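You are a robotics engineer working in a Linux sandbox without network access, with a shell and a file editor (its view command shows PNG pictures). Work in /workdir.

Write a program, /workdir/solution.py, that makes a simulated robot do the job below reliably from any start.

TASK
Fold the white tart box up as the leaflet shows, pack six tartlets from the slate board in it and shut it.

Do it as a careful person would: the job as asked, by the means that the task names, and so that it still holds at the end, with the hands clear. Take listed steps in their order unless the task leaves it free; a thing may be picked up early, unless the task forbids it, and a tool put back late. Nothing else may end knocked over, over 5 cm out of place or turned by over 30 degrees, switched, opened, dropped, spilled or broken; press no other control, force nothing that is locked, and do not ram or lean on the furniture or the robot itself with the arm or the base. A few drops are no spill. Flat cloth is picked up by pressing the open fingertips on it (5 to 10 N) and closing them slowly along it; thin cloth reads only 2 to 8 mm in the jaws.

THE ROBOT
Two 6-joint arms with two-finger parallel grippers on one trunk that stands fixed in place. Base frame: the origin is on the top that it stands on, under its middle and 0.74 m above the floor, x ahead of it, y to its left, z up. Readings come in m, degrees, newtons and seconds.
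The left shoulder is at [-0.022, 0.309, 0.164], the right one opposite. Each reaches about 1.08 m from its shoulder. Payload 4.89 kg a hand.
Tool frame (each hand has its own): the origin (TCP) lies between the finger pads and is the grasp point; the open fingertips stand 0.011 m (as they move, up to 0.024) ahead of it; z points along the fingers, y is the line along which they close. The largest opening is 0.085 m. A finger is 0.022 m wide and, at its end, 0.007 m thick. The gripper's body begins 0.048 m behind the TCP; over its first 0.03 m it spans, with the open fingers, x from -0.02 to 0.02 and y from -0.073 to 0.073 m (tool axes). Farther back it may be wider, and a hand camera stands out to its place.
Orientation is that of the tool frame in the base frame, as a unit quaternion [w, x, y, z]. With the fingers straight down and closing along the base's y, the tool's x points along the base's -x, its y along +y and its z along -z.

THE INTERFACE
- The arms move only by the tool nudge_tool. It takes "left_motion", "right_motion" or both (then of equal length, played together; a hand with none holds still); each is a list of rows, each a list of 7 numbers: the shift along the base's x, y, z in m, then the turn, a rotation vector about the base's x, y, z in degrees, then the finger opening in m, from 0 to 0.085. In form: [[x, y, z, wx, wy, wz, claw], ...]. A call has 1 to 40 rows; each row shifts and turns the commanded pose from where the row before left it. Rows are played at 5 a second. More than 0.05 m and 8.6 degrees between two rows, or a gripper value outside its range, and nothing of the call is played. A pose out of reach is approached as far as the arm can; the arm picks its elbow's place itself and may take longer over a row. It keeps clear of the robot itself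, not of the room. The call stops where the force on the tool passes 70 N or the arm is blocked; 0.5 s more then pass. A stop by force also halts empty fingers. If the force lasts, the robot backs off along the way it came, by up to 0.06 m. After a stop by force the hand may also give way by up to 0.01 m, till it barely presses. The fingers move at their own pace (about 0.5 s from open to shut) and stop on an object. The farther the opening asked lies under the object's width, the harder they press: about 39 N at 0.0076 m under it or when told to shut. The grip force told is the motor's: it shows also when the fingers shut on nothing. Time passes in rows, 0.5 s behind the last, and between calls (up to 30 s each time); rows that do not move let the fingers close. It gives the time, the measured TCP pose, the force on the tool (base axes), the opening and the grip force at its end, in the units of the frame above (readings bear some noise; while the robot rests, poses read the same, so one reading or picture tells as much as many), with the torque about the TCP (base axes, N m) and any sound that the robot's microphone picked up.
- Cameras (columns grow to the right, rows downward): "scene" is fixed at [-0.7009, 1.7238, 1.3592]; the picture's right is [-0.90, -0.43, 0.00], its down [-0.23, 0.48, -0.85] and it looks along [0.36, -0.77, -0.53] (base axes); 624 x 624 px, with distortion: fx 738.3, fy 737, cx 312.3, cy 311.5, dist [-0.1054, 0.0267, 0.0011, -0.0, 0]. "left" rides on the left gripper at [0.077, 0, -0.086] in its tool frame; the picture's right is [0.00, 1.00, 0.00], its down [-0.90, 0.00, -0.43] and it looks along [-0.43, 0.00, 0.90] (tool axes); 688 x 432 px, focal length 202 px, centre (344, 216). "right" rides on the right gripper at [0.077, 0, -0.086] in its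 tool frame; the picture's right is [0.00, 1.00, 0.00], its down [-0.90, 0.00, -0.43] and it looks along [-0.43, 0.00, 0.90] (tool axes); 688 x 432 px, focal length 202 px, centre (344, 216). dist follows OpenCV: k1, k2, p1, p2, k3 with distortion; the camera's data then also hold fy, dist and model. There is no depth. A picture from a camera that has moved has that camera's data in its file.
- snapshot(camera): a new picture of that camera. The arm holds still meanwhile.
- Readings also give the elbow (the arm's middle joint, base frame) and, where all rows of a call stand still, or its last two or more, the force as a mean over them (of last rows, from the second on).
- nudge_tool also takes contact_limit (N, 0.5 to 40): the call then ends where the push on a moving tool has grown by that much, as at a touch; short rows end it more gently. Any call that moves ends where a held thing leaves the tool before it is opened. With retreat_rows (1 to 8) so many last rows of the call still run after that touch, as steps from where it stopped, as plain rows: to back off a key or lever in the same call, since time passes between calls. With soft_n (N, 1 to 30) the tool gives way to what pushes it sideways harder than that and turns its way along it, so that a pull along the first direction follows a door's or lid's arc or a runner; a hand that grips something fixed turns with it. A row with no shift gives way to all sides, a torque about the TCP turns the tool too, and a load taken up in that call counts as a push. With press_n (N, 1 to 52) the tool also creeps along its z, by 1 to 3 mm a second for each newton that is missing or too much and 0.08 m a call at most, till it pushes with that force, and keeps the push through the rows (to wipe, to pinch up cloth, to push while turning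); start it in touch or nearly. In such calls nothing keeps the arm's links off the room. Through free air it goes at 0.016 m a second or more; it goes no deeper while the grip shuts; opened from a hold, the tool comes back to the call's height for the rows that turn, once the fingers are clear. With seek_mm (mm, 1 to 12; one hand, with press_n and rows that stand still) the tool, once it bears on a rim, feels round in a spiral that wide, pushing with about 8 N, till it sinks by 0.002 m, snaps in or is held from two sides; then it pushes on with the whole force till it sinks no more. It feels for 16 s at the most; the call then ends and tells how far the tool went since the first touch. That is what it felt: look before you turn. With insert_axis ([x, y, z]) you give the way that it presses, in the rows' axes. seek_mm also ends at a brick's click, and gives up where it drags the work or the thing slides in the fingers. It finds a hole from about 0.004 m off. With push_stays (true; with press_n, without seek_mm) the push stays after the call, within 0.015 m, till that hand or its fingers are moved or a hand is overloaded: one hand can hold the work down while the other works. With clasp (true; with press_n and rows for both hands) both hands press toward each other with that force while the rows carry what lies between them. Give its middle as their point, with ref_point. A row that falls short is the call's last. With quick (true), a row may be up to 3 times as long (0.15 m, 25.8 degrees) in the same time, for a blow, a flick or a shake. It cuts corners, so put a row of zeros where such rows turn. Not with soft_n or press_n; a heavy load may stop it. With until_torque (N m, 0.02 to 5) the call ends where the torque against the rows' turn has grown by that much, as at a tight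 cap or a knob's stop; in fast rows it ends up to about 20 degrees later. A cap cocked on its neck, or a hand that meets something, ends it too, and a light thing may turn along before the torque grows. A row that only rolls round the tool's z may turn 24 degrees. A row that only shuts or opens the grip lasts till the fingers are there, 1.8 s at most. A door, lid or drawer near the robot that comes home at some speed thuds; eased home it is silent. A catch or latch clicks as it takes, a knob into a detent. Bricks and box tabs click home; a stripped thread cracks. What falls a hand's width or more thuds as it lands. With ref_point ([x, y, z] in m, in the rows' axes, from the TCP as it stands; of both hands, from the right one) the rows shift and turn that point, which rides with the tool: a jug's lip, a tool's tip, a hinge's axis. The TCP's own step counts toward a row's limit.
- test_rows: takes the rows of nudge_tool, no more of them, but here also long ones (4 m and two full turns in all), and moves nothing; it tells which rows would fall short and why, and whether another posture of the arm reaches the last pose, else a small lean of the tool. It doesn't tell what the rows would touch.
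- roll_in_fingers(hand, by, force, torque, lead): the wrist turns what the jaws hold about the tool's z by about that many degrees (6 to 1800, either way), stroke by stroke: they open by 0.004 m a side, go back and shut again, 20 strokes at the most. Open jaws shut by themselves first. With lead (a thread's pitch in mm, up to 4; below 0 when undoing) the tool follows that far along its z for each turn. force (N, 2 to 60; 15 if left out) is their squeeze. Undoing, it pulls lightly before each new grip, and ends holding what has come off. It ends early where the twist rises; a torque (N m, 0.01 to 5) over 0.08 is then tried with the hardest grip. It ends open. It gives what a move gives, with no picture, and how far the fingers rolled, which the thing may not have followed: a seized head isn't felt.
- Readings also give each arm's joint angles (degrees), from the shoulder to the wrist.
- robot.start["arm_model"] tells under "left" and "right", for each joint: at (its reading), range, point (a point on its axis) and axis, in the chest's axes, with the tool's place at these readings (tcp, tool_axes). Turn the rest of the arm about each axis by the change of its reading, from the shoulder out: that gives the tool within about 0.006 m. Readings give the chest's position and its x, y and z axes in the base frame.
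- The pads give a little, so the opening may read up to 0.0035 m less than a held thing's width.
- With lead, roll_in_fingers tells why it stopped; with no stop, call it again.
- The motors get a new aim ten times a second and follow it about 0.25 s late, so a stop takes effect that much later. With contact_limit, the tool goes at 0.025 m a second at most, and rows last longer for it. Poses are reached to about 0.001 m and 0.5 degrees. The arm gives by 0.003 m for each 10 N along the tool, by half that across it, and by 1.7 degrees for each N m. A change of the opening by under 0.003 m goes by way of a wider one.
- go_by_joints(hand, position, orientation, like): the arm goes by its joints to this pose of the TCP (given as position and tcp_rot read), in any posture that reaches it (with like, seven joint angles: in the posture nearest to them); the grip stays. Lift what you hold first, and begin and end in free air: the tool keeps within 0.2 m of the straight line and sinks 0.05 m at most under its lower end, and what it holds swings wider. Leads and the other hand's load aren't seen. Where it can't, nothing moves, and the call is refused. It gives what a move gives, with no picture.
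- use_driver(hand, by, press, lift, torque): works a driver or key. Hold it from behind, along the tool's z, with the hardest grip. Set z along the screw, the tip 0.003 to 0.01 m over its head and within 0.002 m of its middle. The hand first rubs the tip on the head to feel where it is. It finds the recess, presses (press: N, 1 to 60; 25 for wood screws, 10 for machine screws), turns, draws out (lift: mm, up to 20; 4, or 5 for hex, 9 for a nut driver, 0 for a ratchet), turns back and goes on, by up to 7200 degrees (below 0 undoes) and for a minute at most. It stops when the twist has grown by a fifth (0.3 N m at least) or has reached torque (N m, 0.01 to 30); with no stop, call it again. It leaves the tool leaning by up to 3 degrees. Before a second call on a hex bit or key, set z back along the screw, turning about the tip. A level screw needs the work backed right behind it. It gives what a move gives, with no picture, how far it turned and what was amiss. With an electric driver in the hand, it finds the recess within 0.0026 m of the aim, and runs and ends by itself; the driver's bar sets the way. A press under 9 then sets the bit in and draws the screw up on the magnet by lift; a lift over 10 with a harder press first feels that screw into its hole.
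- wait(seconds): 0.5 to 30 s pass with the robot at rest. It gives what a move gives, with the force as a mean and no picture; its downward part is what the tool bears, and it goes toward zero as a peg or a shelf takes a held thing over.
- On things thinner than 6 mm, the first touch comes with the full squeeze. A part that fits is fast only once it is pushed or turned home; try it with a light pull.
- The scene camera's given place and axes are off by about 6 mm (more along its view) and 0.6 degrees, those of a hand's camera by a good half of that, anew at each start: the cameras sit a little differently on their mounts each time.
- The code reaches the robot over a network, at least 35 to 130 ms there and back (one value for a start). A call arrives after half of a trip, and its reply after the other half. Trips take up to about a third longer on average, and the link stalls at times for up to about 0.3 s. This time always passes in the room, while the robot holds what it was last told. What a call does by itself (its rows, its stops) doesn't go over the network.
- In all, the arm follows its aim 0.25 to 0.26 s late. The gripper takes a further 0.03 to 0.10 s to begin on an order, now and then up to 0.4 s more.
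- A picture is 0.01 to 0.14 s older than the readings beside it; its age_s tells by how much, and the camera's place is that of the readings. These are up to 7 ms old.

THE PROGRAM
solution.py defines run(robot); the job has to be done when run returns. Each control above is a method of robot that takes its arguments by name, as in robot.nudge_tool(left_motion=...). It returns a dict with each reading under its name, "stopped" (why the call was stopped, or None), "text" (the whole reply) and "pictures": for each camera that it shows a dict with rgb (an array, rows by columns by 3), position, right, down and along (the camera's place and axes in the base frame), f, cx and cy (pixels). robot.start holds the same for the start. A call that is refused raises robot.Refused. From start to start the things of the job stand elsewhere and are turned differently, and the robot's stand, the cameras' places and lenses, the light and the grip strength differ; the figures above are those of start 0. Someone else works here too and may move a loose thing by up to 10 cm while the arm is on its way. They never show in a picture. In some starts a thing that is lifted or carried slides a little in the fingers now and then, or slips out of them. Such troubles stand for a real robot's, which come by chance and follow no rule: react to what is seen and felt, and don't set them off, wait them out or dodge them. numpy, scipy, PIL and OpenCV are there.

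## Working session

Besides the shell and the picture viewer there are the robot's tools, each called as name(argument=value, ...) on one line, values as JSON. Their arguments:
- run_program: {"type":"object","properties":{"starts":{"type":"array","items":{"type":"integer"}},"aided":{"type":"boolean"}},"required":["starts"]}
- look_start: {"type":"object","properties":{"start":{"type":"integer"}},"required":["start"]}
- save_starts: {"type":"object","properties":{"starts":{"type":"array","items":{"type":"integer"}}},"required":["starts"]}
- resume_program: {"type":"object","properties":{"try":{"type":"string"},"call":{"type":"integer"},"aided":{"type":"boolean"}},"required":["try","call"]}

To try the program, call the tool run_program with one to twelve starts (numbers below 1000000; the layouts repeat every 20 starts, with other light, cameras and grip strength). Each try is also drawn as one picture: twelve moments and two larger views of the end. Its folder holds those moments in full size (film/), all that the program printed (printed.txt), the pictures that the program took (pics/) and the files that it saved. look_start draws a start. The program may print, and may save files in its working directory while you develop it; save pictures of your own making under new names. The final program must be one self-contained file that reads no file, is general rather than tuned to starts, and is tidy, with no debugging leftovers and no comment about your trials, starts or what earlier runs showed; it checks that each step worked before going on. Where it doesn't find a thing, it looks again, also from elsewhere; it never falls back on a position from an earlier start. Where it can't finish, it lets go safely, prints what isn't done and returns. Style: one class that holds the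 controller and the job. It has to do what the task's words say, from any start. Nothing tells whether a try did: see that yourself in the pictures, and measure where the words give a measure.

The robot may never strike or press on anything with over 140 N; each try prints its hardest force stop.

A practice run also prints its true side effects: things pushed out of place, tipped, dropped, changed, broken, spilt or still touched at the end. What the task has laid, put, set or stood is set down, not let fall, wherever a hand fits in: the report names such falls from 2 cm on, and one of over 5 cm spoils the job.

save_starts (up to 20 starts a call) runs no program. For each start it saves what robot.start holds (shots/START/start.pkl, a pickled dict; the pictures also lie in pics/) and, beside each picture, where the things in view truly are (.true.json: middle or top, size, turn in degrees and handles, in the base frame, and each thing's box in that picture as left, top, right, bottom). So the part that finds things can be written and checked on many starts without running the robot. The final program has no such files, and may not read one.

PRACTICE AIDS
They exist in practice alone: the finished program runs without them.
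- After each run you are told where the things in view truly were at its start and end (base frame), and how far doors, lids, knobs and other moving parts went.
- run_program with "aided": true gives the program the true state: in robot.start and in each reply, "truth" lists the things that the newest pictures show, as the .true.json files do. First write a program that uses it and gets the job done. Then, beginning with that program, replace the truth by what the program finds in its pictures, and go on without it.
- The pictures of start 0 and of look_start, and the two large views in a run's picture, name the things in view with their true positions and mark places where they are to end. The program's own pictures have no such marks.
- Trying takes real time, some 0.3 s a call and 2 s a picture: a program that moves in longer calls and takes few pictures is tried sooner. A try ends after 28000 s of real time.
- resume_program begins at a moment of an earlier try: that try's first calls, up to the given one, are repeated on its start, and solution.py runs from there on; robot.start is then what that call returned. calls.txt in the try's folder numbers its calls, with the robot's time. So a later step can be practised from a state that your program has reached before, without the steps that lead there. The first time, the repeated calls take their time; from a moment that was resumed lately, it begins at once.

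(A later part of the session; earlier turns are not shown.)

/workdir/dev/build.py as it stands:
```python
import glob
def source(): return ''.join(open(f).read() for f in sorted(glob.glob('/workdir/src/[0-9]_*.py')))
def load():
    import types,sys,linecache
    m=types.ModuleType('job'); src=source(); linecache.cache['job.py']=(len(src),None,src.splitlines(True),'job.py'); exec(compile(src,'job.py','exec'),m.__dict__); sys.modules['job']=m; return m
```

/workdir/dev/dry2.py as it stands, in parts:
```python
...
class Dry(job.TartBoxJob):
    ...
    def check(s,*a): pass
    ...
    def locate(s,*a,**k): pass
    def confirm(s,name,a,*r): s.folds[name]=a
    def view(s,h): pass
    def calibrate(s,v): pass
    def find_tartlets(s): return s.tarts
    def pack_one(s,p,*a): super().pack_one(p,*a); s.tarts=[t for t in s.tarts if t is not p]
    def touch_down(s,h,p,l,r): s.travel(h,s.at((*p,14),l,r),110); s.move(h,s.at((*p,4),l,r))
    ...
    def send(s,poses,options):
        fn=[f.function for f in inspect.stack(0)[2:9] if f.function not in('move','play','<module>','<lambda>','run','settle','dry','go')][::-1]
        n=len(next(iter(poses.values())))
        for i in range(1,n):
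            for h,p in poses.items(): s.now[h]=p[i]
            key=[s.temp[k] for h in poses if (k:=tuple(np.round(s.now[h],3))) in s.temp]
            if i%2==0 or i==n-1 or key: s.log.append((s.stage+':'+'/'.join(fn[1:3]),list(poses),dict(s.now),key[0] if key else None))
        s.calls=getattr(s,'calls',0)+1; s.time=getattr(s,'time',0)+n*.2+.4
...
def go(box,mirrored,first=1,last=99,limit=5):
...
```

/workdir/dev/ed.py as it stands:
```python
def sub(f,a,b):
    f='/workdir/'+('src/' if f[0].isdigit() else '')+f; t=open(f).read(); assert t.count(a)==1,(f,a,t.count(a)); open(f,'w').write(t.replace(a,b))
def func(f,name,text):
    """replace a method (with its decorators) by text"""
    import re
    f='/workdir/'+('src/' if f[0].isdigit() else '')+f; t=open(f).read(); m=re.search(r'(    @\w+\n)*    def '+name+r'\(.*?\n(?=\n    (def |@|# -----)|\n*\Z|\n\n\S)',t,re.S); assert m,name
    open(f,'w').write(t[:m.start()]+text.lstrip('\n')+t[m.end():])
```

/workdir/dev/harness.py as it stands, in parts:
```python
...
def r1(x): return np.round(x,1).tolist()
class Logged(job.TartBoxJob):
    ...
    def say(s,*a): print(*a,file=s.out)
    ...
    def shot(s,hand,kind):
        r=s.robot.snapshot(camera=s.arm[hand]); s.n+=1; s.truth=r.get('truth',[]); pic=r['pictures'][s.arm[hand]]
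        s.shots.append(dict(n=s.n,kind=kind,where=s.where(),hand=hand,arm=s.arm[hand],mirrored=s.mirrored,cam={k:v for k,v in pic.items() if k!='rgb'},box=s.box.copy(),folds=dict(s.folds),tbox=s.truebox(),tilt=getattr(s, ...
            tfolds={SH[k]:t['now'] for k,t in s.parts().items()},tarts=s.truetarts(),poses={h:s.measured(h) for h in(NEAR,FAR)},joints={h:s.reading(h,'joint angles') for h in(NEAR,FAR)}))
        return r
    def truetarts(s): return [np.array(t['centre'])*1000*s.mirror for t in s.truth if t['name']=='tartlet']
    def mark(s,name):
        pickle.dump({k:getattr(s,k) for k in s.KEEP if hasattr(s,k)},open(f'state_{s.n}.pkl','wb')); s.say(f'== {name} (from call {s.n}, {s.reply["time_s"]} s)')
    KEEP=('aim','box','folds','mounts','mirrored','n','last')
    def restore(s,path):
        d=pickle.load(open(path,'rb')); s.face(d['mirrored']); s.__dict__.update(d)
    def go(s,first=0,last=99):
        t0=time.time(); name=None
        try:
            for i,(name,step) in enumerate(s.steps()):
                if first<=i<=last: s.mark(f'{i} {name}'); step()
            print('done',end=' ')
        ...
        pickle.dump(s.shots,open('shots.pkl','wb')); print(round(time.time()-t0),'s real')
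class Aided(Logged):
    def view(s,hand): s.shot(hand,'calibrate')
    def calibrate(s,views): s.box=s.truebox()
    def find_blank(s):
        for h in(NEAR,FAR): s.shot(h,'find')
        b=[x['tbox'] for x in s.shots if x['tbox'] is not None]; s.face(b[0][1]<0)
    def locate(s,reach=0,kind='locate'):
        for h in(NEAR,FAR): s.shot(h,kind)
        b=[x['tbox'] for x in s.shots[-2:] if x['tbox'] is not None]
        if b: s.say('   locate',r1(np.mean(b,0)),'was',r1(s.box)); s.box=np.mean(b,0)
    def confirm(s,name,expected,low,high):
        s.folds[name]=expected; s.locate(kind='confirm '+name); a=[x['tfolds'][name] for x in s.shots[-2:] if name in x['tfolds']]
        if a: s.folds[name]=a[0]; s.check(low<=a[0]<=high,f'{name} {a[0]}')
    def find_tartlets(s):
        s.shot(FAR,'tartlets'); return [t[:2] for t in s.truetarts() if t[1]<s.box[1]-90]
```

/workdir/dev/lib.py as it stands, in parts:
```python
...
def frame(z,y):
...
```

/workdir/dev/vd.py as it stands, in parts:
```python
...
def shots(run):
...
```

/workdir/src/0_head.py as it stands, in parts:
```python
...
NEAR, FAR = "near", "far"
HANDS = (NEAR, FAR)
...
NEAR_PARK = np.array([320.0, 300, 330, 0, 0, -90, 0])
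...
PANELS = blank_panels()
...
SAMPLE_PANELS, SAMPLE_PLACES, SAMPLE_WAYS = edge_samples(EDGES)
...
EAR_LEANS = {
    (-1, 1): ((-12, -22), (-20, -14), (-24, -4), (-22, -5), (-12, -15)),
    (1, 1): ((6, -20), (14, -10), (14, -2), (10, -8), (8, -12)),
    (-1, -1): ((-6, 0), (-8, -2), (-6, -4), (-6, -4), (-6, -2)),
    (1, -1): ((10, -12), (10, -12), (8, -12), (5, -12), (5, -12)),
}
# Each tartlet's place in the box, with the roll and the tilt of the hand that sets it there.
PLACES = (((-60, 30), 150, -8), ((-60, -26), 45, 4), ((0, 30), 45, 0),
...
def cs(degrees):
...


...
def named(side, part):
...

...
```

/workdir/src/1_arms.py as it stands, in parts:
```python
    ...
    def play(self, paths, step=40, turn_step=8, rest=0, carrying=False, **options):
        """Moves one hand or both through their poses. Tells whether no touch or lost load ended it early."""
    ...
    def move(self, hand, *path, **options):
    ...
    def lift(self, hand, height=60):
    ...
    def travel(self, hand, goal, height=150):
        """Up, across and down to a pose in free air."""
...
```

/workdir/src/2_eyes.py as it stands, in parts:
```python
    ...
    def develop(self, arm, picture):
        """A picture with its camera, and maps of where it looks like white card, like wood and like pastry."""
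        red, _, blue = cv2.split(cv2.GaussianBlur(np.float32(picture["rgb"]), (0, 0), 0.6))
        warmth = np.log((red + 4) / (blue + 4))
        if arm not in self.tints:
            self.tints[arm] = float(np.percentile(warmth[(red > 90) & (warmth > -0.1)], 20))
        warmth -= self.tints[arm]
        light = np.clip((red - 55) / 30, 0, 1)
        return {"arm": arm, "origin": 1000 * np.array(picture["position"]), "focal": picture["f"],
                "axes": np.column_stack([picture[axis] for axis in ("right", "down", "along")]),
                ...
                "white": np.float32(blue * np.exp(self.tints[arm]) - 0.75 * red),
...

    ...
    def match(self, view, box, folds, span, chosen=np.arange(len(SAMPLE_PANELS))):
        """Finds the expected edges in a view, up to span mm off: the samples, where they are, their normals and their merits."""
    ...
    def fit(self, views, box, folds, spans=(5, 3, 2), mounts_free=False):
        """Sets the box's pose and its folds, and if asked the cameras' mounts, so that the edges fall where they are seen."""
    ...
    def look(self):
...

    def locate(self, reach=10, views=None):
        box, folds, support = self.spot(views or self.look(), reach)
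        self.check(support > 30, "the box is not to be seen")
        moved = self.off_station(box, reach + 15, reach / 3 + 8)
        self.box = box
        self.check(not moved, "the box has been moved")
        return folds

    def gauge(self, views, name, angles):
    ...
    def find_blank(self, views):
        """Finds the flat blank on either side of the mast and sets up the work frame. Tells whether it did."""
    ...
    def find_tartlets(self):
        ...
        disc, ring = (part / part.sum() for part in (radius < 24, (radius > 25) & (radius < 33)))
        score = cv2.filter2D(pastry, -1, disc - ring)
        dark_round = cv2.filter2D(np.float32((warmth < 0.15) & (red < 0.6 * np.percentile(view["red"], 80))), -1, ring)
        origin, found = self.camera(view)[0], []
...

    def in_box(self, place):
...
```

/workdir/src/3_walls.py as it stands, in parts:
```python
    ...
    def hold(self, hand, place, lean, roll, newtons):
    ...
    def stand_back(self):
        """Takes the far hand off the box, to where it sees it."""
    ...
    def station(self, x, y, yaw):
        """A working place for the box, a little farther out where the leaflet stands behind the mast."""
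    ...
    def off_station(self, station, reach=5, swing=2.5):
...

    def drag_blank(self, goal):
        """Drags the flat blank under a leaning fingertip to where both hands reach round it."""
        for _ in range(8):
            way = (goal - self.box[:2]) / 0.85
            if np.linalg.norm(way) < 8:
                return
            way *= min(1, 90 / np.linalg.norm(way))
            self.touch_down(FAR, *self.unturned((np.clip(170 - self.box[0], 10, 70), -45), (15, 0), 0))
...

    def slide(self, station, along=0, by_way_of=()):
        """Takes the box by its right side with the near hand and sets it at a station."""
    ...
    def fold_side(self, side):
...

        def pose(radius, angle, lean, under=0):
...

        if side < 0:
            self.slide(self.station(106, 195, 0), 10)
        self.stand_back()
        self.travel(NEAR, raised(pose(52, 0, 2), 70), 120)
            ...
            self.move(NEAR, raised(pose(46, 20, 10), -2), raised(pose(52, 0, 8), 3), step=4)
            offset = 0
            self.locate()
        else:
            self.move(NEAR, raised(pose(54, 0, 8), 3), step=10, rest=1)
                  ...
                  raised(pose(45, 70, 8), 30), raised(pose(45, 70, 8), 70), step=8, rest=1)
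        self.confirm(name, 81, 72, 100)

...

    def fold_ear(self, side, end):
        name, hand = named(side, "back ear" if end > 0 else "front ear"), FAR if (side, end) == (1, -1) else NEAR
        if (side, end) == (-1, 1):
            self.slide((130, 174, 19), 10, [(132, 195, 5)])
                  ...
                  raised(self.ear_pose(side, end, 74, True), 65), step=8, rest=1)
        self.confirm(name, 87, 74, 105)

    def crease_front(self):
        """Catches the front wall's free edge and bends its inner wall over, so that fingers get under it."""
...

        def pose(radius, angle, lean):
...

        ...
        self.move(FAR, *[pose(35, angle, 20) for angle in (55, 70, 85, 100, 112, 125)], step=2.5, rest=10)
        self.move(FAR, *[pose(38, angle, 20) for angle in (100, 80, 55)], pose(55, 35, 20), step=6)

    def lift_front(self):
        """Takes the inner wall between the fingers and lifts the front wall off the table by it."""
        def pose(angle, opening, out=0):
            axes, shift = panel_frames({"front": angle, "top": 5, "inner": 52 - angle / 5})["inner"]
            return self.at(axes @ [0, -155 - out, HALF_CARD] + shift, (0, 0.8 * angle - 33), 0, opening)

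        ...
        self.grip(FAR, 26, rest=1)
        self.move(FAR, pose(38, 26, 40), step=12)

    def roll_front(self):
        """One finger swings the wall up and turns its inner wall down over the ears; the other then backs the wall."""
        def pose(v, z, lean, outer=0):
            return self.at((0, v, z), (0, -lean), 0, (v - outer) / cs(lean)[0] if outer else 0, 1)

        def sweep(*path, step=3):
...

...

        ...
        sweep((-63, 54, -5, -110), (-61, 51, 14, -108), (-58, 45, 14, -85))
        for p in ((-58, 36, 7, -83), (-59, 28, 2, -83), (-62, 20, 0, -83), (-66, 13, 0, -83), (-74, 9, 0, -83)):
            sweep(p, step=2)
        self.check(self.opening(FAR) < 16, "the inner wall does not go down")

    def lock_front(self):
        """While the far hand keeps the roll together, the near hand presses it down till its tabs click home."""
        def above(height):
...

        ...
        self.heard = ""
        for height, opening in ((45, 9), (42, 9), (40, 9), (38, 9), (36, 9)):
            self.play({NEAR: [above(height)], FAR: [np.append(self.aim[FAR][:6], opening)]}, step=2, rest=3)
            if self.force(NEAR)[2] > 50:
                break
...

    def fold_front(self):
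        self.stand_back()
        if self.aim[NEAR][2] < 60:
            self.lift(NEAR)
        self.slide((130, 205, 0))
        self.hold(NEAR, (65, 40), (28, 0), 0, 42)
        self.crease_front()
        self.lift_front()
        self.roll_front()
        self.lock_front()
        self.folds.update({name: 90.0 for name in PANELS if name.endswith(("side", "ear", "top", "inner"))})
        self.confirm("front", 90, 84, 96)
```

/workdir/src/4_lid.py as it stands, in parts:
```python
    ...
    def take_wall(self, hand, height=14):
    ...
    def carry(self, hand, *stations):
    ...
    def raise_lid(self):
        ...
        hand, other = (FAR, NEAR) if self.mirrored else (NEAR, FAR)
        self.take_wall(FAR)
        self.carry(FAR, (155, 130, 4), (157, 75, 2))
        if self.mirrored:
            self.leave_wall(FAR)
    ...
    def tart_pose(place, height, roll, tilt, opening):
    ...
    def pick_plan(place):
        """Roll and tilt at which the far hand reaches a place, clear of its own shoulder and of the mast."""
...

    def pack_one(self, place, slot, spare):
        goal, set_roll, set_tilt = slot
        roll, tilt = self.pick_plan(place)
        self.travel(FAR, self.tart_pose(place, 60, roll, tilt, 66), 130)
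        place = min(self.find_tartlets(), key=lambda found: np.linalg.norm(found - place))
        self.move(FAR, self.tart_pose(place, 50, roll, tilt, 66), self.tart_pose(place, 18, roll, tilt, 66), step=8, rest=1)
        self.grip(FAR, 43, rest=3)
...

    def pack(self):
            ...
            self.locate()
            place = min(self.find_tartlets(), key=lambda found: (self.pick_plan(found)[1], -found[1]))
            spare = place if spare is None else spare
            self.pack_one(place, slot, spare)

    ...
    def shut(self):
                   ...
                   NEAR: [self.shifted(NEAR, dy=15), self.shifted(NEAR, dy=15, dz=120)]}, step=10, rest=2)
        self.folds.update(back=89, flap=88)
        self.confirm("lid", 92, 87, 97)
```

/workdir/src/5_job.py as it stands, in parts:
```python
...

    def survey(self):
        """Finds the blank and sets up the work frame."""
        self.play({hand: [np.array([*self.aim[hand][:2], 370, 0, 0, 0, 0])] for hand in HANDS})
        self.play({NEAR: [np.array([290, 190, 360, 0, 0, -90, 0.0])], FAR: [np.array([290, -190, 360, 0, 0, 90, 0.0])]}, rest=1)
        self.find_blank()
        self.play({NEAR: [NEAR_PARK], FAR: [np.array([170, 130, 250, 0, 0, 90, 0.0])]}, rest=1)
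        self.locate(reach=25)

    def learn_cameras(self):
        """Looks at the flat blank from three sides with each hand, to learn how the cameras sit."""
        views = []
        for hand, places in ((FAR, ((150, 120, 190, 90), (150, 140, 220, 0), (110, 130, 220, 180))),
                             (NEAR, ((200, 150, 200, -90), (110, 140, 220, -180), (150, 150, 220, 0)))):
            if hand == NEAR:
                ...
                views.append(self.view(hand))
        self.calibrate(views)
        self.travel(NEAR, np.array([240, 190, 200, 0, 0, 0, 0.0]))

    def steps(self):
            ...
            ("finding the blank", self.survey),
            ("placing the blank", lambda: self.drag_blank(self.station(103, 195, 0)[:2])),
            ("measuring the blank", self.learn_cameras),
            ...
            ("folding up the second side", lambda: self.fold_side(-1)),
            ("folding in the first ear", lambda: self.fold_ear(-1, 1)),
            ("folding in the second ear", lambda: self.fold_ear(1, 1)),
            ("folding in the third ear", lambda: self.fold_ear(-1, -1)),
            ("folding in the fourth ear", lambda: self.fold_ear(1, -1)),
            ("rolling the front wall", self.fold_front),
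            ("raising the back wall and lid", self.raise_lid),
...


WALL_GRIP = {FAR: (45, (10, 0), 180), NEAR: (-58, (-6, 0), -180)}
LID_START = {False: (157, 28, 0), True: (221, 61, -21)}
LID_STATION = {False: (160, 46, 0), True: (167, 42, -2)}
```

```bash
cd /workdir/dev; python - <<'EOF'
from ed import *
func('2_eyes.py','locate','''
    def locate(self, reach=10, views=None):
        box, _, support = self.spot(views or self.look(), reach)
        self.check(support > 30, "the box is not to be seen")
        moved = self.off_station(box, reach + 15, reach / 3 + 8)
        self.box = box
        self.check(not moved, "the box has been moved")
''')
func('2_eyes.py','gauge','''
    def gauge(self, views, name):
        """The angle of a fold that fits the views best; the angle that it is taken to have is given some credit."""
        moving = [name]
        for other, (parent, *_) in PANELS.items():
            moving += [other] * (parent in moving)
        chosen = np.flatnonzero(np.isin(SAMPLE_PANELS, [list(PANELS).index(part) for part in moving]))

        def merit(angle):
            seen = sum(self.match(view, self.box, {**self.folds, name: angle}, 2, chosen)[3].sum() for view in views)
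            return 1.3 * seen + 8 if abs(angle - self.folds[name]) < 5 else seen

        return max(np.arange(self.folds[name] % 4 - 8, 116, 4), key=merit)

    def confirm(self, expected, leeway):
        """Measures folds by sight and checks that they stand at about the expected angles."""
        self.folds.update(expected)
        views = self.look()
        self.locate(views=views)
        for name in expected:
            self.folds[name] = self.gauge(views, name)
        self.box, folds, _ = self.fit(views, self.box, self.folds)
        self.folds.update({name: folds[name] for name in expected})
        for name, angle in expected.items():
            self.check(abs(folds[name] - angle) < leeway, f"the {name} stands at {folds[name]:.0f} degrees")
''')
sub('2_eyes.py','''        score = cv2.filter2D(pastry, -1, disc - ring)
''','''        score = cv2.filter2D(pastry, -1, disc - ring) * (cv2.blur(warmth, (25, 25)) > 0.62)
''')
sub('2_eyes.py','''and maps of where it looks like white card, like wood and like pastry."""''','''and maps of how warm its colours are and how much they look like white card."""''')

# walls
sub('3_walls.py','''            offset = 0
            self.locate()
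''','''            offset = 0
            self.confirm({name: 16}, 9)
''')
sub('3_walls.py','self.confirm(name, 81, 72, 100)','self.confirm({name: 83}, 11)')
sub('3_walls.py','''        if side < 0:
            self.slide(self.station(106, 195, 0), 10)
''','''        if self.folds["right side"] < 45:
            self.drag_blank()
        elif side < 0:
            self.slide(self.station(106, 195, 0), 10)
''')
sub('3_walls.py','''    def drag_blank(self, goal):
        """Drags the flat blank under a leaning fingertip to where both hands reach round it."""
        for _ in range(8):
            way = (goal - self.box[:2]) / 0.85
            if np.linalg.norm(way) < 8:
                return
''','''    def drag_blank(self, leeway=14):
        """Drags the flat blank under a leaning fingertip to where both hands reach round it."""
        for _ in range(8):
            way = (self.station(103, 195, 0) - self.box)[:2] / 0.85
            if np.linalg.norm(way) < leeway:
                return
            if np.linalg.norm(self.aim[NEAR] - NEAR_PARK) > 1:
                self.travel(NEAR, NEAR_PARK)
''')
sub('3_walls.py','''        self.confirm(name, 87, 74, 105)
''','''        self.folds[name] = 85
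        self.folds[named(side, "side")] = 77

    def look_from_above(self):
        self.stand_back()
        if self.aim[NEAR][2] < 60:
            self.lift(NEAR)
        self.travel(NEAR, self.at((10, -62, 140), (0, 0), -90))

    def fold_ears(self):
        ears = {named(side, "back ear" if end > 0 else "front ear"): (side, end) for side, end in EAR_LEANS}
        for name, (side, end) in ears.items():
            if self.folds[name] < 73:
                self.fold_ear(name, side, end)
        self.look_from_above()
        self.confirm(dict.fromkeys(ears, 87), 14)
''')
sub('3_walls.py','''    def fold_ear(self, side, end):
        name, hand = named(side, "back ear" if end > 0 else "front ear"), FAR if (side, end) == (1, -1) else NEAR
''','''    def fold_ear(self, name, side, end):
        hand = FAR if (side, end) == (1, -1) else NEAR
''')
sub('3_walls.py','''pose(55, 35, 20), step=6)
''','''pose(55, 35, 20), step=6)
        self.folds.update(inner=55, top=5)
''')
sub('3_walls.py','(0, 0.8 * angle - 33), 0, opening)','(0, 0.8 * angle - 33), 180, opening)')
sub('3_walls.py','''        self.move(FAR, pose(38, 26, 40), step=12)
''','''        self.move(FAR, pose(38, 26, 40), step=12)
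        self.folds.update(front=33, inner=46)
''')
sub('3_walls.py','''            return self.at((0, v, z), (0, -lean), 0, (v - outer) / cs(lean)[0] if outer else 0, 1)
''','''            return self.at((np.interp(v, [-112, -80], [0, -38]), v, z), (0, -lean), 180,
                           (v - outer) / cs(lean)[0] if outer else 0, -1)
''')
sub('3_walls.py','''        for p in ((-58, 36, 7, -83), (-59, 28, 2, -83), (-62, 20, 0, -83), (-66, 13, 0, -83), (-74, 9, 0, -83)):
            sweep(p, step=2)
''','''        sweep((-58, 36, 7, -83), (-59, 28, 2, -83), step=2)
        sweep((-62, 20, 0, -83), (-66, 13, 0, -83), (-74, 9, 0, -83), step=2)
''')
sub('3_walls.py','''        for height, opening in ((45, 9), (42, 9), (40, 9), (38, 9), (36, 9)):
            self.play({NEAR: [above(height)], FAR: [np.append(self.aim[FAR][:6], opening)]}, step=2, rest=3)
''','''        for height in (45, 42, 40, 38, 36):
            self.move(NEAR, above(height), step=2, rest=3)
''')
func('3_walls.py','fold_front','''
    def fold_front(self):
        self.slide((130, 205, 0))
        self.stand_back()
        self.hold(NEAR, (65, 40), (28, 0), 0, 42)
        if self.folds["inner"] < 20:
            self.crease_front()
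        if self.folds["front"] < 20:
            self.lift_front()
        self.roll_front()
        self.lock_front()
        self.folds.update({name: 88.0 for name in PANELS if name.endswith(("side", "ear", "top", "inner"))})
        self.confirm({"front": 90}, 6)
''')

# lid
sub('4_lid.py','''        self.take_wall(FAR)
        self.carry(FAR, (155''','''        self.take_wall(FAR)
        self.folds.update(top=84, inner=95)
        self.carry(FAR, (155''')
sub('4_lid.py','self.confirm("lid", 92, 87, 97)','self.confirm({"lid": 92}, 6)')
sub('4_lid.py','''        self.folds.update(back=89, flap=88)
''','''        self.folds.update(back=89, flap=88, lid=92)
        self.travel(FAR, self.at((0, -79, 62), (0, 0), 90), 100)
        self.move(FAR, self.at((0, -79, 45), (0, 0), 90), self.at((0, -79, 37), (0, 0), 90), step=2, rest=3)
        self.lift(FAR, 110)
        self.folds.update(top=88, inner=92)
''')
sub('4_lid.py','''    def pack_one(self, place, slot, spare):
        goal, set_roll, set_tilt = slot
        roll, tilt = self.pick_plan(place)
        self.travel(FAR, self.tart_pose(place, 60, roll, tilt, 66), 130)
        place = min(self.find_tartlets(), key=lambda found: np.linalg.norm(found - place))
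''','''    def pack_one(self, place, slot, spare):
        goal, set_roll, set_tilt = slot
        roll, tilt = self.pick_plan(place)
        self.travel(FAR, self.tart_pose(place, 60, roll, tilt, 66), 130)
        place = min((found[:2] for found in self.find_tartlets()), key=lambda found: np.linalg.norm(found - place))
''')
sub('4_lid.py','''            place = min(self.find_tartlets(), key=lambda found: (self.pick_plan(found)[1], -found[1]))
''','''            place = min((found[:2] for found in self.find_tartlets() if not self.in_box(found)),
                        key=lambda found: (self.pick_plan(found)[1], -found[1]))
''')

# job
func('5_job.py','survey','''
    def survey(self):
        """Finds the blank from above, if need be from more than one place."""
        for x, y in ((290, 190), (230, 150), (360, 230)):
            self.play({hand: [np.array([*self.aim[hand][:2], 370, 0, 0, 0, 0])] for hand in HANDS})
            self.play({NEAR: [np.array([x, y, 360, 0, 0, -90, 0.0])], FAR: [np.array([x, -y, 360, 0, 0, 90, 0.0])]}, rest=1)
            if self.find_blank(self.look()):
                break
        else:
            raise RuntimeError("the blank is not to be seen")
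        self.play({NEAR: [NEAR_PARK], FAR: [np.array([170, 130, 250, 0, 0, 90, 0.0])]}, rest=1)
        self.locate(reach=25)
''')
sub('5_job.py','''        self.calibrate(views)
''','''        self.box, _, support = self.fit(views, self.box, self.folds, (10, 7, 5, 3, 2, 2), mounts_free=True)
        self.check(support > 500, "the pictures of the blank do not agree")
''')
sub('5_job.py','lambda: self.drag_blank(self.station(103, 195, 0)[:2])','lambda: self.drag_blank(8)')
sub('5_job.py','''            ("folding in the first ear", lambda: self.fold_ear(-1, 1)),
            ("folding in the second ear", lambda: self.fold_ear(1, 1)),
            ("folding in the third ear", lambda: self.fold_ear(-1, -1)),
            ("folding in the fourth ear", lambda: self.fold_ear(1, -1)),
''','''            ("folding in the ears", self.fold_ears),
''')
sub('5_job.py','''

WALL_GRIP = {FAR: (45, (10, 0), 180), NEAR: (-58, (-6, 0), -180)}
LID_START = {False: (157, 28, 0), True: (221, 61, -21)}
LID_STATION = {False: (160, 46, 0), True: (167, 42, -2)}''','')
sub('0_head.py','''# Each tartlet's place''','''# Where each hand takes the front wall, with its lean and roll.
WALL_GRIP = {FAR: (45, (10, 0), 180), NEAR: (-58, (-6, 0), -180)}
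# Where the box stands as the lid begins to rise and as it is up, in the plain and in the mirrored work frame.
LID_START = {False: (157, 28, 0), True: (221, 61, -21)}
LID_STATION = {False: (160, 46, 0), True: (167, 42, -2)}
# Each tartlet's place''')

# harness
t=open('harness.py').read(); t=t[:t.index('class Aided')]
t=t.replace("KEEP=('aim','box','folds','mounts','mirrored','n','last')","KEEP=('aim','box','folds','mounts','tints','mirrored','n','last','packed')")
t+='''class Seen(Logged):
    """Uses its own eyes; the truth is only logged."""
    def view(s,hand):
        fr=[f.function for f in inspect.stack(0)[1:5]]
        kind='tartlets' if 'find_tartlets' in fr else 'calibrate' if 'learn_cameras' in fr[:1] else 'locate'
        return s.develop(s.arm[hand],s.shot(hand,kind)['pictures'][s.arm[hand]])
    def err(s,box):
        b=[x['tbox'] for x in s.shots[-2:] if x['tbox'] is not None]
        return r1(box-np.mean(b,0)) if b else None
    def spot(s,views,reach=10):
        r=super().spot(views,reach); s.say('   spot',r1(r[0]),'moved',r1(r[0]-s.box),'err',s.err(r[0]),'support',round(r[2])); return r
    def confirm(s,expected,leeway):
        try: super().confirm(expected,leeway)
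        finally:
            tf={}
            for x in s.shots[-2:]: tf.update(x['tfolds'])
            s.say('   confirm',{k:(r1(s.folds[k]),tf.get(k)) for k in expected},s.err(s.box))
    def find_tartlets(s):
        F=super().find_tartlets(); T=np.array(s.truetarts())
        if len(T): s.say('   tartlets',len(T),[(np.round(f).astype(int).tolist(),round(np.linalg.norm(T[:,:2]-f[:2],axis=1).min())) for f in F])
        return F
'''
t=t.replace("f.function not in('move','play',","f.function not in('look','locate','confirm','find_tartlets','move','play',")
open('harness.py','w').write(t)
t=open('dry2.py').read()
t=t.replace("def confirm(s,name,a,*r): s.folds[name]=a","def confirm(s,e,*r): s.folds.update(e)").replace("def calibrate(s,v): pass","def fit(s,v,b,*a,**k): return b,0,999").replace("if t is not p]","if np.linalg.norm(t[:2]-p[:2])>1]")
open('dry2.py','w').write(t)
EOF
grep -n "def mastgap" -A12 model.py; python dry2.py
```

```text
44:def mastgap(S):
45-    P,r,I=S; rr=np.hypot(P[:,0],P[:,1])
46-    g1=np.hypot(np.maximum(rr-0.06,0),np.maximum(P[:,2]-0.105,0))-r
47-    g2=np.hypot(P[:,0]+0.24*np.maximum(P[:,2]-0.1,0),P[:,1])-0.028-r
48-    g=np.minimum(g1,g2); i=g.argmin(); return g[i],I[i]
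49-def leafgap(S):
50-    P,r,I=S; G=[]
51-    for sg,x0,ymax in((1,0.284+0.1*np.clip(P[:,1]-0.134,-0.2,0.06),0.44),(-1,-0.072+0*P[:,1],0.24),(-1,-0.088+0*P[:,1],0.36)):
52-        n=unit([-0.91*sg,0,0.42]); d=P.copy(); d[:,0]-=x0; up=d@unit([0.42*sg,0,0.91]); side=np.maximum(P[:,1]-ymax,0)
53-        if LEAFSIDE*sg<0: continue
54-        G.append(np.sqrt(np.maximum(d@n,0)**2+np.maximum(up-0.29,0)**2+side**2)+np.minimum(d@n,0)*(up<0.29)*(side==0)-r)
55-    g=np.min(G,0); i=g.argmin(); return g[i],I[i]
56-LEAFSIDE=0
  3: near leaf -3 [275, 172, 27, 8, -2, -11, 0]
  7: far leaf -6 [206, -68, 35, 10, -28, 182, 0]
  7:leave_wall/grip far leaf -1 [209, -32, 38, 10, 0, 180, 28]
  9: far leaf -2 [211, 162, 189, -15, -84, 171, 0]
(66, 167, -11) False 302 calls 760 s
(33, 199, 12) True 309 calls 779 s
```

```bash
cd /workdir/dev; python - <<'EOF'
from ed import *
sub('dev/model.py','g=np.minimum(g1,g2); i','g3=np.linalg.norm(np.maximum(abs(P-[-0.012,0,0.098])-[0.088,0.026,0.013],0),axis=1)-r\n    g=np.minimum(np.minimum(g1,g2),g3); i')
EOF
python -c "
from dry2 import *
go((66,167,-11),False,limit=9); go((33,199,12),True,limit=9)" | grep -v leaf
cat > ../solution.py <<'EOF'
import sys; sys.path.insert(0,'/workdir/dev')
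from harness import *
def run(robot): Seen(robot).go()
EOF
```

```text
  6:crease_front/catch_edge far mast -9 [130, 11, 24, 0, -2, 90, 0]
  6:crease_front far mast -9 [130, 24, 38, 0, -16, 90, 0]
  6:lift_front far mast -8 [130, 10, 56, 0, -22, 104, 4]
  6:lift_front/grip far mast -1 [130, 47, 40, 0, -33, 180, 0]
  6:roll_front far mast 2 [130, 34, 41, 0, -28, 180, 0]
  6:roll_front/sweep far mast 0 [130, 48, 39, 0, -28, 180, 0]
  6:lock_front near NF 4 [226, 133, 57, 20, 20, -45, 0]
  8:fold_wing far lim 2 [251, 123, 184, -7, -11, -114, 0]
  9: near own 2 [81, 184, 147, -51, 15, -171, 0]
  10:pack_one/pack_one far mast -7 [103, 74, 32, 7, -4, 150, 56]
  11: near own 6 [80, 181, 148, -51, 15, -171, 9]
(66, 167, -11) False 302 calls 760 s
  6:crease_front/catch_edge far mast -9 [130, 11, 24, 0, -2, 90, 0]
  6:crease_front far mast -9 [130, 24, 38, 0, -16, 90, 0]
  6:lift_front far mast -8 [130, 10, 56, 0, -22, 104, 4]
  6:lift_front/grip far mast -1 [130, 47, 40, 0, -33, 180, 0]
  6:roll_front far mast 2 [130, 34, 41, 0, -28, 180, 0]
  6:roll_front/sweep far mast 0 [130, 48, 39, 0, -28, 180, 0]
  6:lock_front near NF 4 [226, 133, 57, 20, 20, -45, 0]
  7:take_wall near mast -14 [99, -5, 37, -6, 0, -178, 30]
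  7:take_wall/grip near mast -14 [99, -5, 37, -6, 0, -178, 0]
  7:carry near mast -9 [104, -4, 37, -6, 0, -181, 0]
  7: near mast -13 [130, -7, 36, -16, -24, -202, 0]
  7: far NF 2 [300, 120, 184, 15, -2, -2, 10]
  7: near armcard 0 [104, -34, 38, -6, 0, -182, 0]
  7:leave_wall/grip near mast -8 [104, -34, 38, -6, 0, -182, 28]
  7:leave_wall near mast 3 [104, -34, 66, -6, 0, -182, 28]
  8:fold_wing far lim 2 [251, 123, 184, -7, -11, -114, 0]
  9: near own 2 [81, 184, 147, -51, 15, -171, 0]
  10:pack_one/pack_one far mast -7 [103, 74, 32, 7, -4, 150, 56]
  11: near own 6 [80, 181, 148, -51, 15, -171, 9]
(33, 199, 12) True 309 calls 779 s
```

```bash
cd /workdir/dev; python - <<'EOF'
from ed import *
sub('4_lid.py','self.carry(FAR, (155, 130, 4), (157, 75, 2))','self.carry(FAR, (155, 130, 4), (180 if self.mirrored else 157, 75, 2))')
EOF
cat lg.sh
```

```text
#!/bin/bash
# lg.sh run from to
awk "/$2/,/${3:-Traceback}/" /workdir/runs/$1/calls.log | cut -c1-${4:-140}
```

run_program(starts=[21,25,29,39], aided=true)

```text
start 21: the program ran to its end; ended at 934 s after 493 calls; force stops 0; side effects: none; picture: runs/071_start21/film.png
truly, at the start (base frame, m): white tart box middle [0.157, 0.199, 0.002], turned -21.0 degrees; tartlet middle [0.057, -0.235, 0.021], turned -104.0 degrees; white tart box inside top [0.157, 0.201, 0.003], turned -21.0 degrees; tartlet middle [0.129, -0.264, 0.021], turned 162.0 degrees; tartlet middle [0.087, -0.16, 0.021], turned -57.0 degrees; tartlet middle [0.231, -0.219, 0.021], turned 115.0 degrees; tartlet middle [0.201, -0.293, 0.021], turned 68.0 degrees; tartlet middle [0.159, -0.19, 0.021], turned -151.0 degrees; tart box leaflet middle [0.468, 0.132, 0.133], turned -105.0 degrees; white tart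 box right front ear middle [0.238, 0.053, 0.002], turned to -0.0 degrees (shut 90.0, open 0.0); white tart box right side middle [0.277, 0.153, 0.002], turned to 0.0 degrees (shut 90.0, open 0.0); slate board middle [0.144, -0.227, 0.006], turned 68.0 degrees; white tart box inner wall middle [0.101, 0.054, 0.002], turned to 0.0 degrees (shut 90.0, open 0.0); white tart box wall top middle [0.11, 0.078, 0.002], turned to -0.0 degrees (shut 90.0, open 0.0); white tart box right back ear middle [0.314, 0.25, 0.002], turned to 0.0 degrees (shut 90.0, open 0.0); white tart box front wall middle [0.119, 0.102, 0.002], turned to -0.0 degrees (shut 90.0, open 0.0)
truly, at the end (base frame, m): white tart box wall top middle [0.159, -0.039, 0.047], turned to 85.7 degrees (shut 90.0, open 0.0); white tart box back wall middle [0.162, 0.122, 0.024], turned to 87.3 degrees (shut 90.0, open 0.0); white tart box lid flap middle [0.159, -0.031, 0.026], turned to 86.1 degrees (shut 90.0, open 0.0); white tart box inner wall middle [0.159, -0.035, 0.025], turned to 93.4 degrees (shut 90.0, open 0.0); white tart box front wall middle [0.159, -0.042, 0.024], turned to 89.4 degrees (shut 90.0, open 0.0); white tart box lid middle [0.16, 0.047, 0.045], turned to 93.5 degrees (shut 90.0, open 0.0); white tart box left side middle [0.054, 0.042, 0.024], turned to 90.3 degrees (shut 90.0, open 0.0); white tart box right side middle [0.267, 0.038, 0.024], turned to 89.4 degrees (shut 90.0, open 0.0); slate board middle [0.144, -0.227, 0.006], turned 68.0 degrees; tart box leaflet middle [0.468, 0.132, 0.133], turned -105.0 degrees
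truly, parts that move: white tart box right front ear turns from 90 (shut) to 0 (open) degrees: -0 at the start, -11.1 to 161.8 on the way, 89.6 at the end; white tart box right side turns from 90 (shut) to 0 (open) degrees: 0 at the start, 0 to 139.7 on the way, 89.4 at the end; white tart box inner wall turns from 90 (shut) to 0 (open) degrees: 0 at the start, 0 to 122.7 on the way, 93.4 at the end; white tart box wall top turns from 90 (shut) to 0 (open) degrees: -0 at the start, -0 to 88.2 on the way, 85.7 at the end; white tart box right back ear turns from 90 (shut) to 0 (open) degrees: 0 at the start, -11 to 156 on the way, 87.8 at the end; white tart box front wall turns from 90 (shut) to 0 (open) degrees: -0 at the start, -0.1 to 90.7 on the way, 89.4 at the end; white tart box back wall turns from 90 (shut) to 0 (open) degrees: -0 at the start, -0.7 to 90.5 on the way, 87.3 at the end; white tart box right lid wing turns from 90 (shut) to 0 (open) degrees: 0 at the start, -0.6 to 172 on the way, 96.6 at the end
done 1800 s real

start 25: the program ran to its end; ended at 495 s after 275 calls; force stops 0; side effects: tart box is still touched; tart box front is still touched; tart box inner is still touched; picture: runs/071_start25/film.png
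truly, at the start (base frame, m): white tart box middle [0.198, -0.152, 0.002], turned -148.0 degrees; tartlet middle [0.135, 0.16, 0.021], turned 17.0 degrees; white tart box inside top [0.199, -0.153, 0.003], turned -148.0 degrees; tartlet middle [0.244, 0.183, 0.021], turned 64.0 degrees; tartlet middle [0.179, 0.227, 0.021], turned -30.0 degrees; tartlet middle [0.2, 0.117, 0.021], turned 111.0 degrees; white tart box left side middle [0.307, -0.083, 0.002], turned to 0.0 degrees (shut 90.0, open 0.0); white tart box left back ear middle [0.363, -0.17, 0.002], turned to 0.0 degrees (shut 90.0, open 0.0); white tart box left front ear middle [0.25, 0.008, 0.002], turned to -0.0 degrees (shut 90.0, open 0.0); white tart box left lid wing middle [0.409, -0.262, 0.002], turned to 0.0 degrees (shut 90.0, open 0.0); white tart box back wall middle [0.254, -0.24, 0.002], turned to -0.0 degrees (shut 90.0, open 0.0); white tart box front wall middle [0.142, -0.064, 0.002], turned to -0.0 degrees (shut 90.0, open 0.0); white tart box wall top middle [0.128, -0.042, 0.002], turned to -0.0 degrees (shut 90.0, open 0.0); white tart box inner wall middle [0.115, -0.02, 0.002], turned to 0.0 degrees (shut 90.0, open 0.0); slate board middle [0.157, 0.194, 0.006], turned -124.0 degrees
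truly, at the end (base frame, m): white tart box middle [0.132, -0.207, 0.001], turned -178.0 degrees; tartlet middle [0.135, 0.16, 0.021], turned 17.0 degrees; white tart box inside top [0.132, -0.208, 0.003], turned -178.0 degrees; tartlet middle [0.07, 0.204, 0.021], turned -77.0 degrees; tartlet middle [0.244, 0.183, 0.021], turned 64.0 degrees; tartlet middle [0.115, 0.27, 0.021], turned -124.0 degrees; tartlet middle [0.179, 0.227, 0.021], turned -30.0 degrees; tartlet middle [0.2, 0.117, 0.021], turned 111.0 degrees; white tart box wall top middle [0.129, -0.127, 0.049], turned to 39.0 degrees (shut 90.0, open 0.0); white tart box left back ear middle [0.217, -0.285, 0.026], turned to 84.4 degrees (shut 90.0, open 0.0); white tart box inner wall middle [0.13, -0.138, 0.032], turned to 116.8 degrees (shut 90.0, open 0.0); white tart box front wall middle [0.129, -0.125, 0.024], turned to 89.5 degrees (shut 90.0, open 0.0); white tart box left side middle [0.24, -0.204, 0.024], turned to 85.9 degrees (shut 90.0, open 0.0); white tart box back wall middle [0.135, -0.311, 0.002], turned to 0.4 degrees (shut 90.0, open 0.0); white tart box right side middle [0.023, -0.21, 0.024], turned to 85.9 degrees (shut 90.0, open 0.0); white tart box left front ear middle [0.209, -0.126, 0.026], turned to 89.5 degrees (shut 90.0, open 0.0)
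truly, parts that move: white tart box left side turns from 90 (shut) to 0 (open) degrees: 0 at the start, 0 to 140.4 on the way, 85.9 at the end; white tart box left back ear turns from 90 (shut) to 0 (open) degrees: 0 at the start, -12.4 to 155.8 on the way, 84.4 at the end; white tart box left front ear turns from 90 (shut) to 0 (open) degrees: -0 at the start, -12.4 to 161.7 on the way, 89.5 at the end; white tart box left lid wing turns from 90 (shut) to 0 (open) degrees: 0 at the start, 0 to 0 on the way, 0 at the end; white tart box back wall turns from 90 (shut) to 0 (open) degrees: -0 at the start, -0.5 to 0.4 on the way, 0.4 at the end; white tart box front wall turns from 90 (shut) to 0 (open) degrees: -0 at the start, -0.1 to 90.7 on the way, 89.5 at the end; white tart box wall top turns from 90 (shut) to 0 (open) degrees: -0 at the start, -0 to 39 on the way, 39 at the end; white tart box inner wall turns from 90 (shut) to 0 (open) degrees: 0 at the start, 0 to 116.8 on the way, 116.8 at the end
FAILED rolling the front wall RuntimeError('the inner wall does not go down') call 275 833 s real

start 29: the program ran to its end; ended at 574 s after 311 calls; force stops 0; side effects: tart box front is still touched; tart box inner is still touched; tart box left dust is still touched; picture: runs/071_start29/film.png
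truly, at the start (base frame, m): white tart box middle [0.058, -0.185, 0.002], turned 167.0 degrees; tartlet middle [0.137, 0.137, 0.021], turned -165.0 degrees; white tart box inside top [0.057, -0.187, 0.003], turned 167.0 degrees; tartlet middle [0.06, 0.121, 0.021], turned -71.0 degrees; tartlet middle [0.213, 0.152, 0.021], turned 101.0 degrees; tartlet middle [0.197, 0.23, 0.021], turned 148.0 degrees; tartlet middle [0.121, 0.215, 0.021], turned -118.0 degrees; white tart box left front ear middle [0.208, -0.111, 0.002], turned to -0.0 degrees (shut 90.0, open 0.0); slate board middle [0.129, 0.176, 0.006], turned 101.0 degrees
truly, at the end (base frame, m): white tart box middle [0.167, -0.041, 0.005], turned -178.0 degrees; tartlet middle [0.137, 0.137, 0.021], turned -165.0 degrees; white tart box inside top [0.167, -0.043, 0.007], turned -178.0 degrees; tartlet middle [0.045, 0.2, 0.021], turned -24.0 degrees; tartlet middle [0.06, 0.121, 0.021], turned -71.0 degrees; tartlet middle [0.213, 0.152, 0.021], turned 101.0 degrees; tartlet middle [0.197, 0.23, 0.021], turned 148.0 degrees; tartlet middle [0.121, 0.215, 0.021], turned -118.0 degrees; white tart box left lid wing middle [0.286, -0.129, 0.133], turned to 26.8 degrees (shut 90.0, open 0.0); white tart box wall top middle [0.163, 0.037, 0.05], turned to 78.2 degrees (shut 90.0, open 0.0); white tart box inner wall middle [0.164, 0.034, 0.028], turned to 102.3 degrees (shut 90.0, open 0.0); white tart box front wall middle [0.164, 0.04, 0.027], turned to 90.4 degrees (shut 90.0, open 0.0); white tart box right side middle [0.06, -0.045, 0.025], turned to 88.8 degrees (shut 90.0, open 0.0); white tart box lid flap middle [0.167, -0.153, 0.22], turned to -1.4 degrees (shut 90.0, open 0.0); white tart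 box lid middle [0.169, -0.141, 0.126], turned to 5.6 degrees (shut 90.0, open 0.0); slate board middle [0.129, 0.176, 0.006], turned 101.0 degrees
truly, parts that move: white tart box left front ear turns from 90 (shut) to 0 (open) degrees: -0 at the start, -20.2 to 160.3 on the way, 89.8 at the end; white tart box left side turns from 90 (shut) to 0 (open) degrees: 0 at the start, 0 to 143.3 on the way, 88.8 at the end; white tart box left back ear turns from 90 (shut) to 0 (open) degrees: 0 at the start, -20.1 to 154.8 on the way, 85.8 at the end; white tart box front wall turns from 90 (shut) to 0 (open) degrees: -0 at the start, -0.1 to 90.7 on the way, 90.4 at the end; white tart box wall top turns from 90 (shut) to 0 (open) degrees: -0 at the start, -0.1 to 83.1 on the way, 78.2 at the end; white tart box inner wall turns from 90 (shut) to 0 (open) degrees: 0 at the start, 0 to 123.6 on the way, 102.3 at the end; white tart box back wall turns from 90 (shut) to 0 (open) degrees: -0 at the start, -0.9 to 0.3 on the way, 0.1 at the end; white tart box right front ear turns from 90 (shut) to 0 (open) degrees: -0 at the start, -19.6 to 160.4 on the way, 89.6 at the end
FAILED raising the back wall and lid RuntimeError('the lid has not come up') call 311 960 s real

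start 39: the program ran to its end; ended at 784 s after 422 calls; force stops 0; side effects: tart box lid is still touched; tart box left dust is still touched; picture: runs/071_start39/film.png
truly, at the start (base frame, m): white tart box middle [0.153, 0.152, 0.002], turned -4.0 degrees; tartlet middle [0.188, -0.186, 0.021], turned 144.0 degrees; white tart box inside top [0.153, 0.154, 0.003], turned -4.0 degrees; tartlet middle [0.189, -0.106, 0.021], turned 97.0 degrees; tartlet middle [0.11, -0.185, 0.021], turned 50.0 degrees; tartlet middle [0.032, -0.183, 0.021], turned -44.0 degrees; tartlet middle [0.112, -0.105, 0.021], turned 3.0 degrees; tartlet middle [0.034, -0.103, 0.021], turned -91.0 degrees; tart box leaflet middle [0.415, 0.105, 0.133], turned -92.0 degrees; white tart box right front ear middle [0.275, 0.038, 0.002], turned to -0.0 degrees (shut 90.0, open 0.0); white tart box right side middle [0.282, 0.144, 0.002], turned to 0.0 degrees (shut 90.0, open 0.0); white tart box right back ear middle [0.288, 0.248, 0.002], turned to 0.0 degrees (shut 90.0, open 0.0); white tart box wall top middle [0.144, 0.022, 0.002], turned to -0.0 degrees (shut 90.0, open 0.0); white tart box front wall middle [0.146, 0.048, 0.002], turned to -0.0 degrees (shut 90.0, open 0.0); white tart box inner wall middle [0.143, -0.003, 0.002], turned to 0.0 degrees (shut 90.0, open 0.0)
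truly, at the end (base frame, m): white tart box middle [0.162, 0.045, 0.002], turned 0.0 degrees; tartlet middle [0.102, 0.075, 0.013], turned 26.0 degrees; white tart box inside top [0.162, 0.047, 0.004], turned 0.0 degrees; tartlet middle [0.101, 0.019, 0.012], turned 19.0 degrees; tartlet middle [0.162, 0.076, 0.013], turned 112.0 degrees; tartlet middle [0.221, 0.074, 0.013], turned 142.0 degrees; tartlet middle [0.161, 0.019, 0.012], turned 23.0 degrees; tartlet middle [0.032, -0.184, 0.021], turned -45.0 degrees; white tart box left lid wing middle [0.077, 0.173, 0.119], turned to 172.0 degrees (shut 90.0, open 0.0); white tart box lid middle [0.162, 0.174, 0.115], turned to 6.4 degrees (shut 90.0, open 0.0); white tart box lid flap middle [0.162, 0.19, 0.202], turned to 54.0 degrees (shut 90.0, open 0.0); white tart box left back ear middle [0.081, 0.125, 0.026], turned to 87.4 degrees (shut 90.0, open 0.0); white tart box wall top middle [0.162, -0.033, 0.047], turned to 83.1 degrees (shut 90.0, open 0.0); white tart box back wall middle [0.162, 0.137, 0.023], turned to 63.0 degrees (shut 90.0, open 0.0); white tart box front wall middle [0.162, -0.037, 0.024], turned to 89.4 degrees (shut 90.0, open 0.0); white tart box inner wall middle [0.162, -0.029, 0.025], turned to 95.9 degrees (shut 90.0, open 0.0)
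truly, parts that move: white tart box right front ear turns from 90 (shut) to 0 (open) degrees: -0 at the start, -13.5 to 161.3 on the way, 89.6 at the end; white tart box right side turns from 90 (shut) to 0 (open) degrees: 0 at the start, 0 to 140.9 on the way, 88.8 at the end; white tart box right back ear turns from 90 (shut) to 0 (open) degrees: 0 at the start, -13.4 to 155.8 on the way, 87.2 at the end; white tart box wall top turns from 90 (shut) to 0 (open) degrees: -0 at the start, -0 to 88.9 on the way, 83.1 at the end; white tart box front wall turns from 90 (shut) to 0 (open) degrees: -0 at the start, -0.1 to 90.7 on the way, 89.4 at the end; white tart box inner wall turns from 90 (shut) to 0 (open) degrees: 0 at the start, 0 to 122.1 on the way, 95.9 at the end; white tart box back wall turns from 90 (shut) to 0 (open) degrees: -0 at the start, -0.9 to 74.1 on the way, 63 at the end; white tart box right lid wing turns from 90 (shut) to 0 (open) degrees: 0 at the start, -0.4 to 172 on the way, 97.1 at the end
FAILED packing the tartlets ValueError('min() iterable argument is empty') call 422 1442 s real
```

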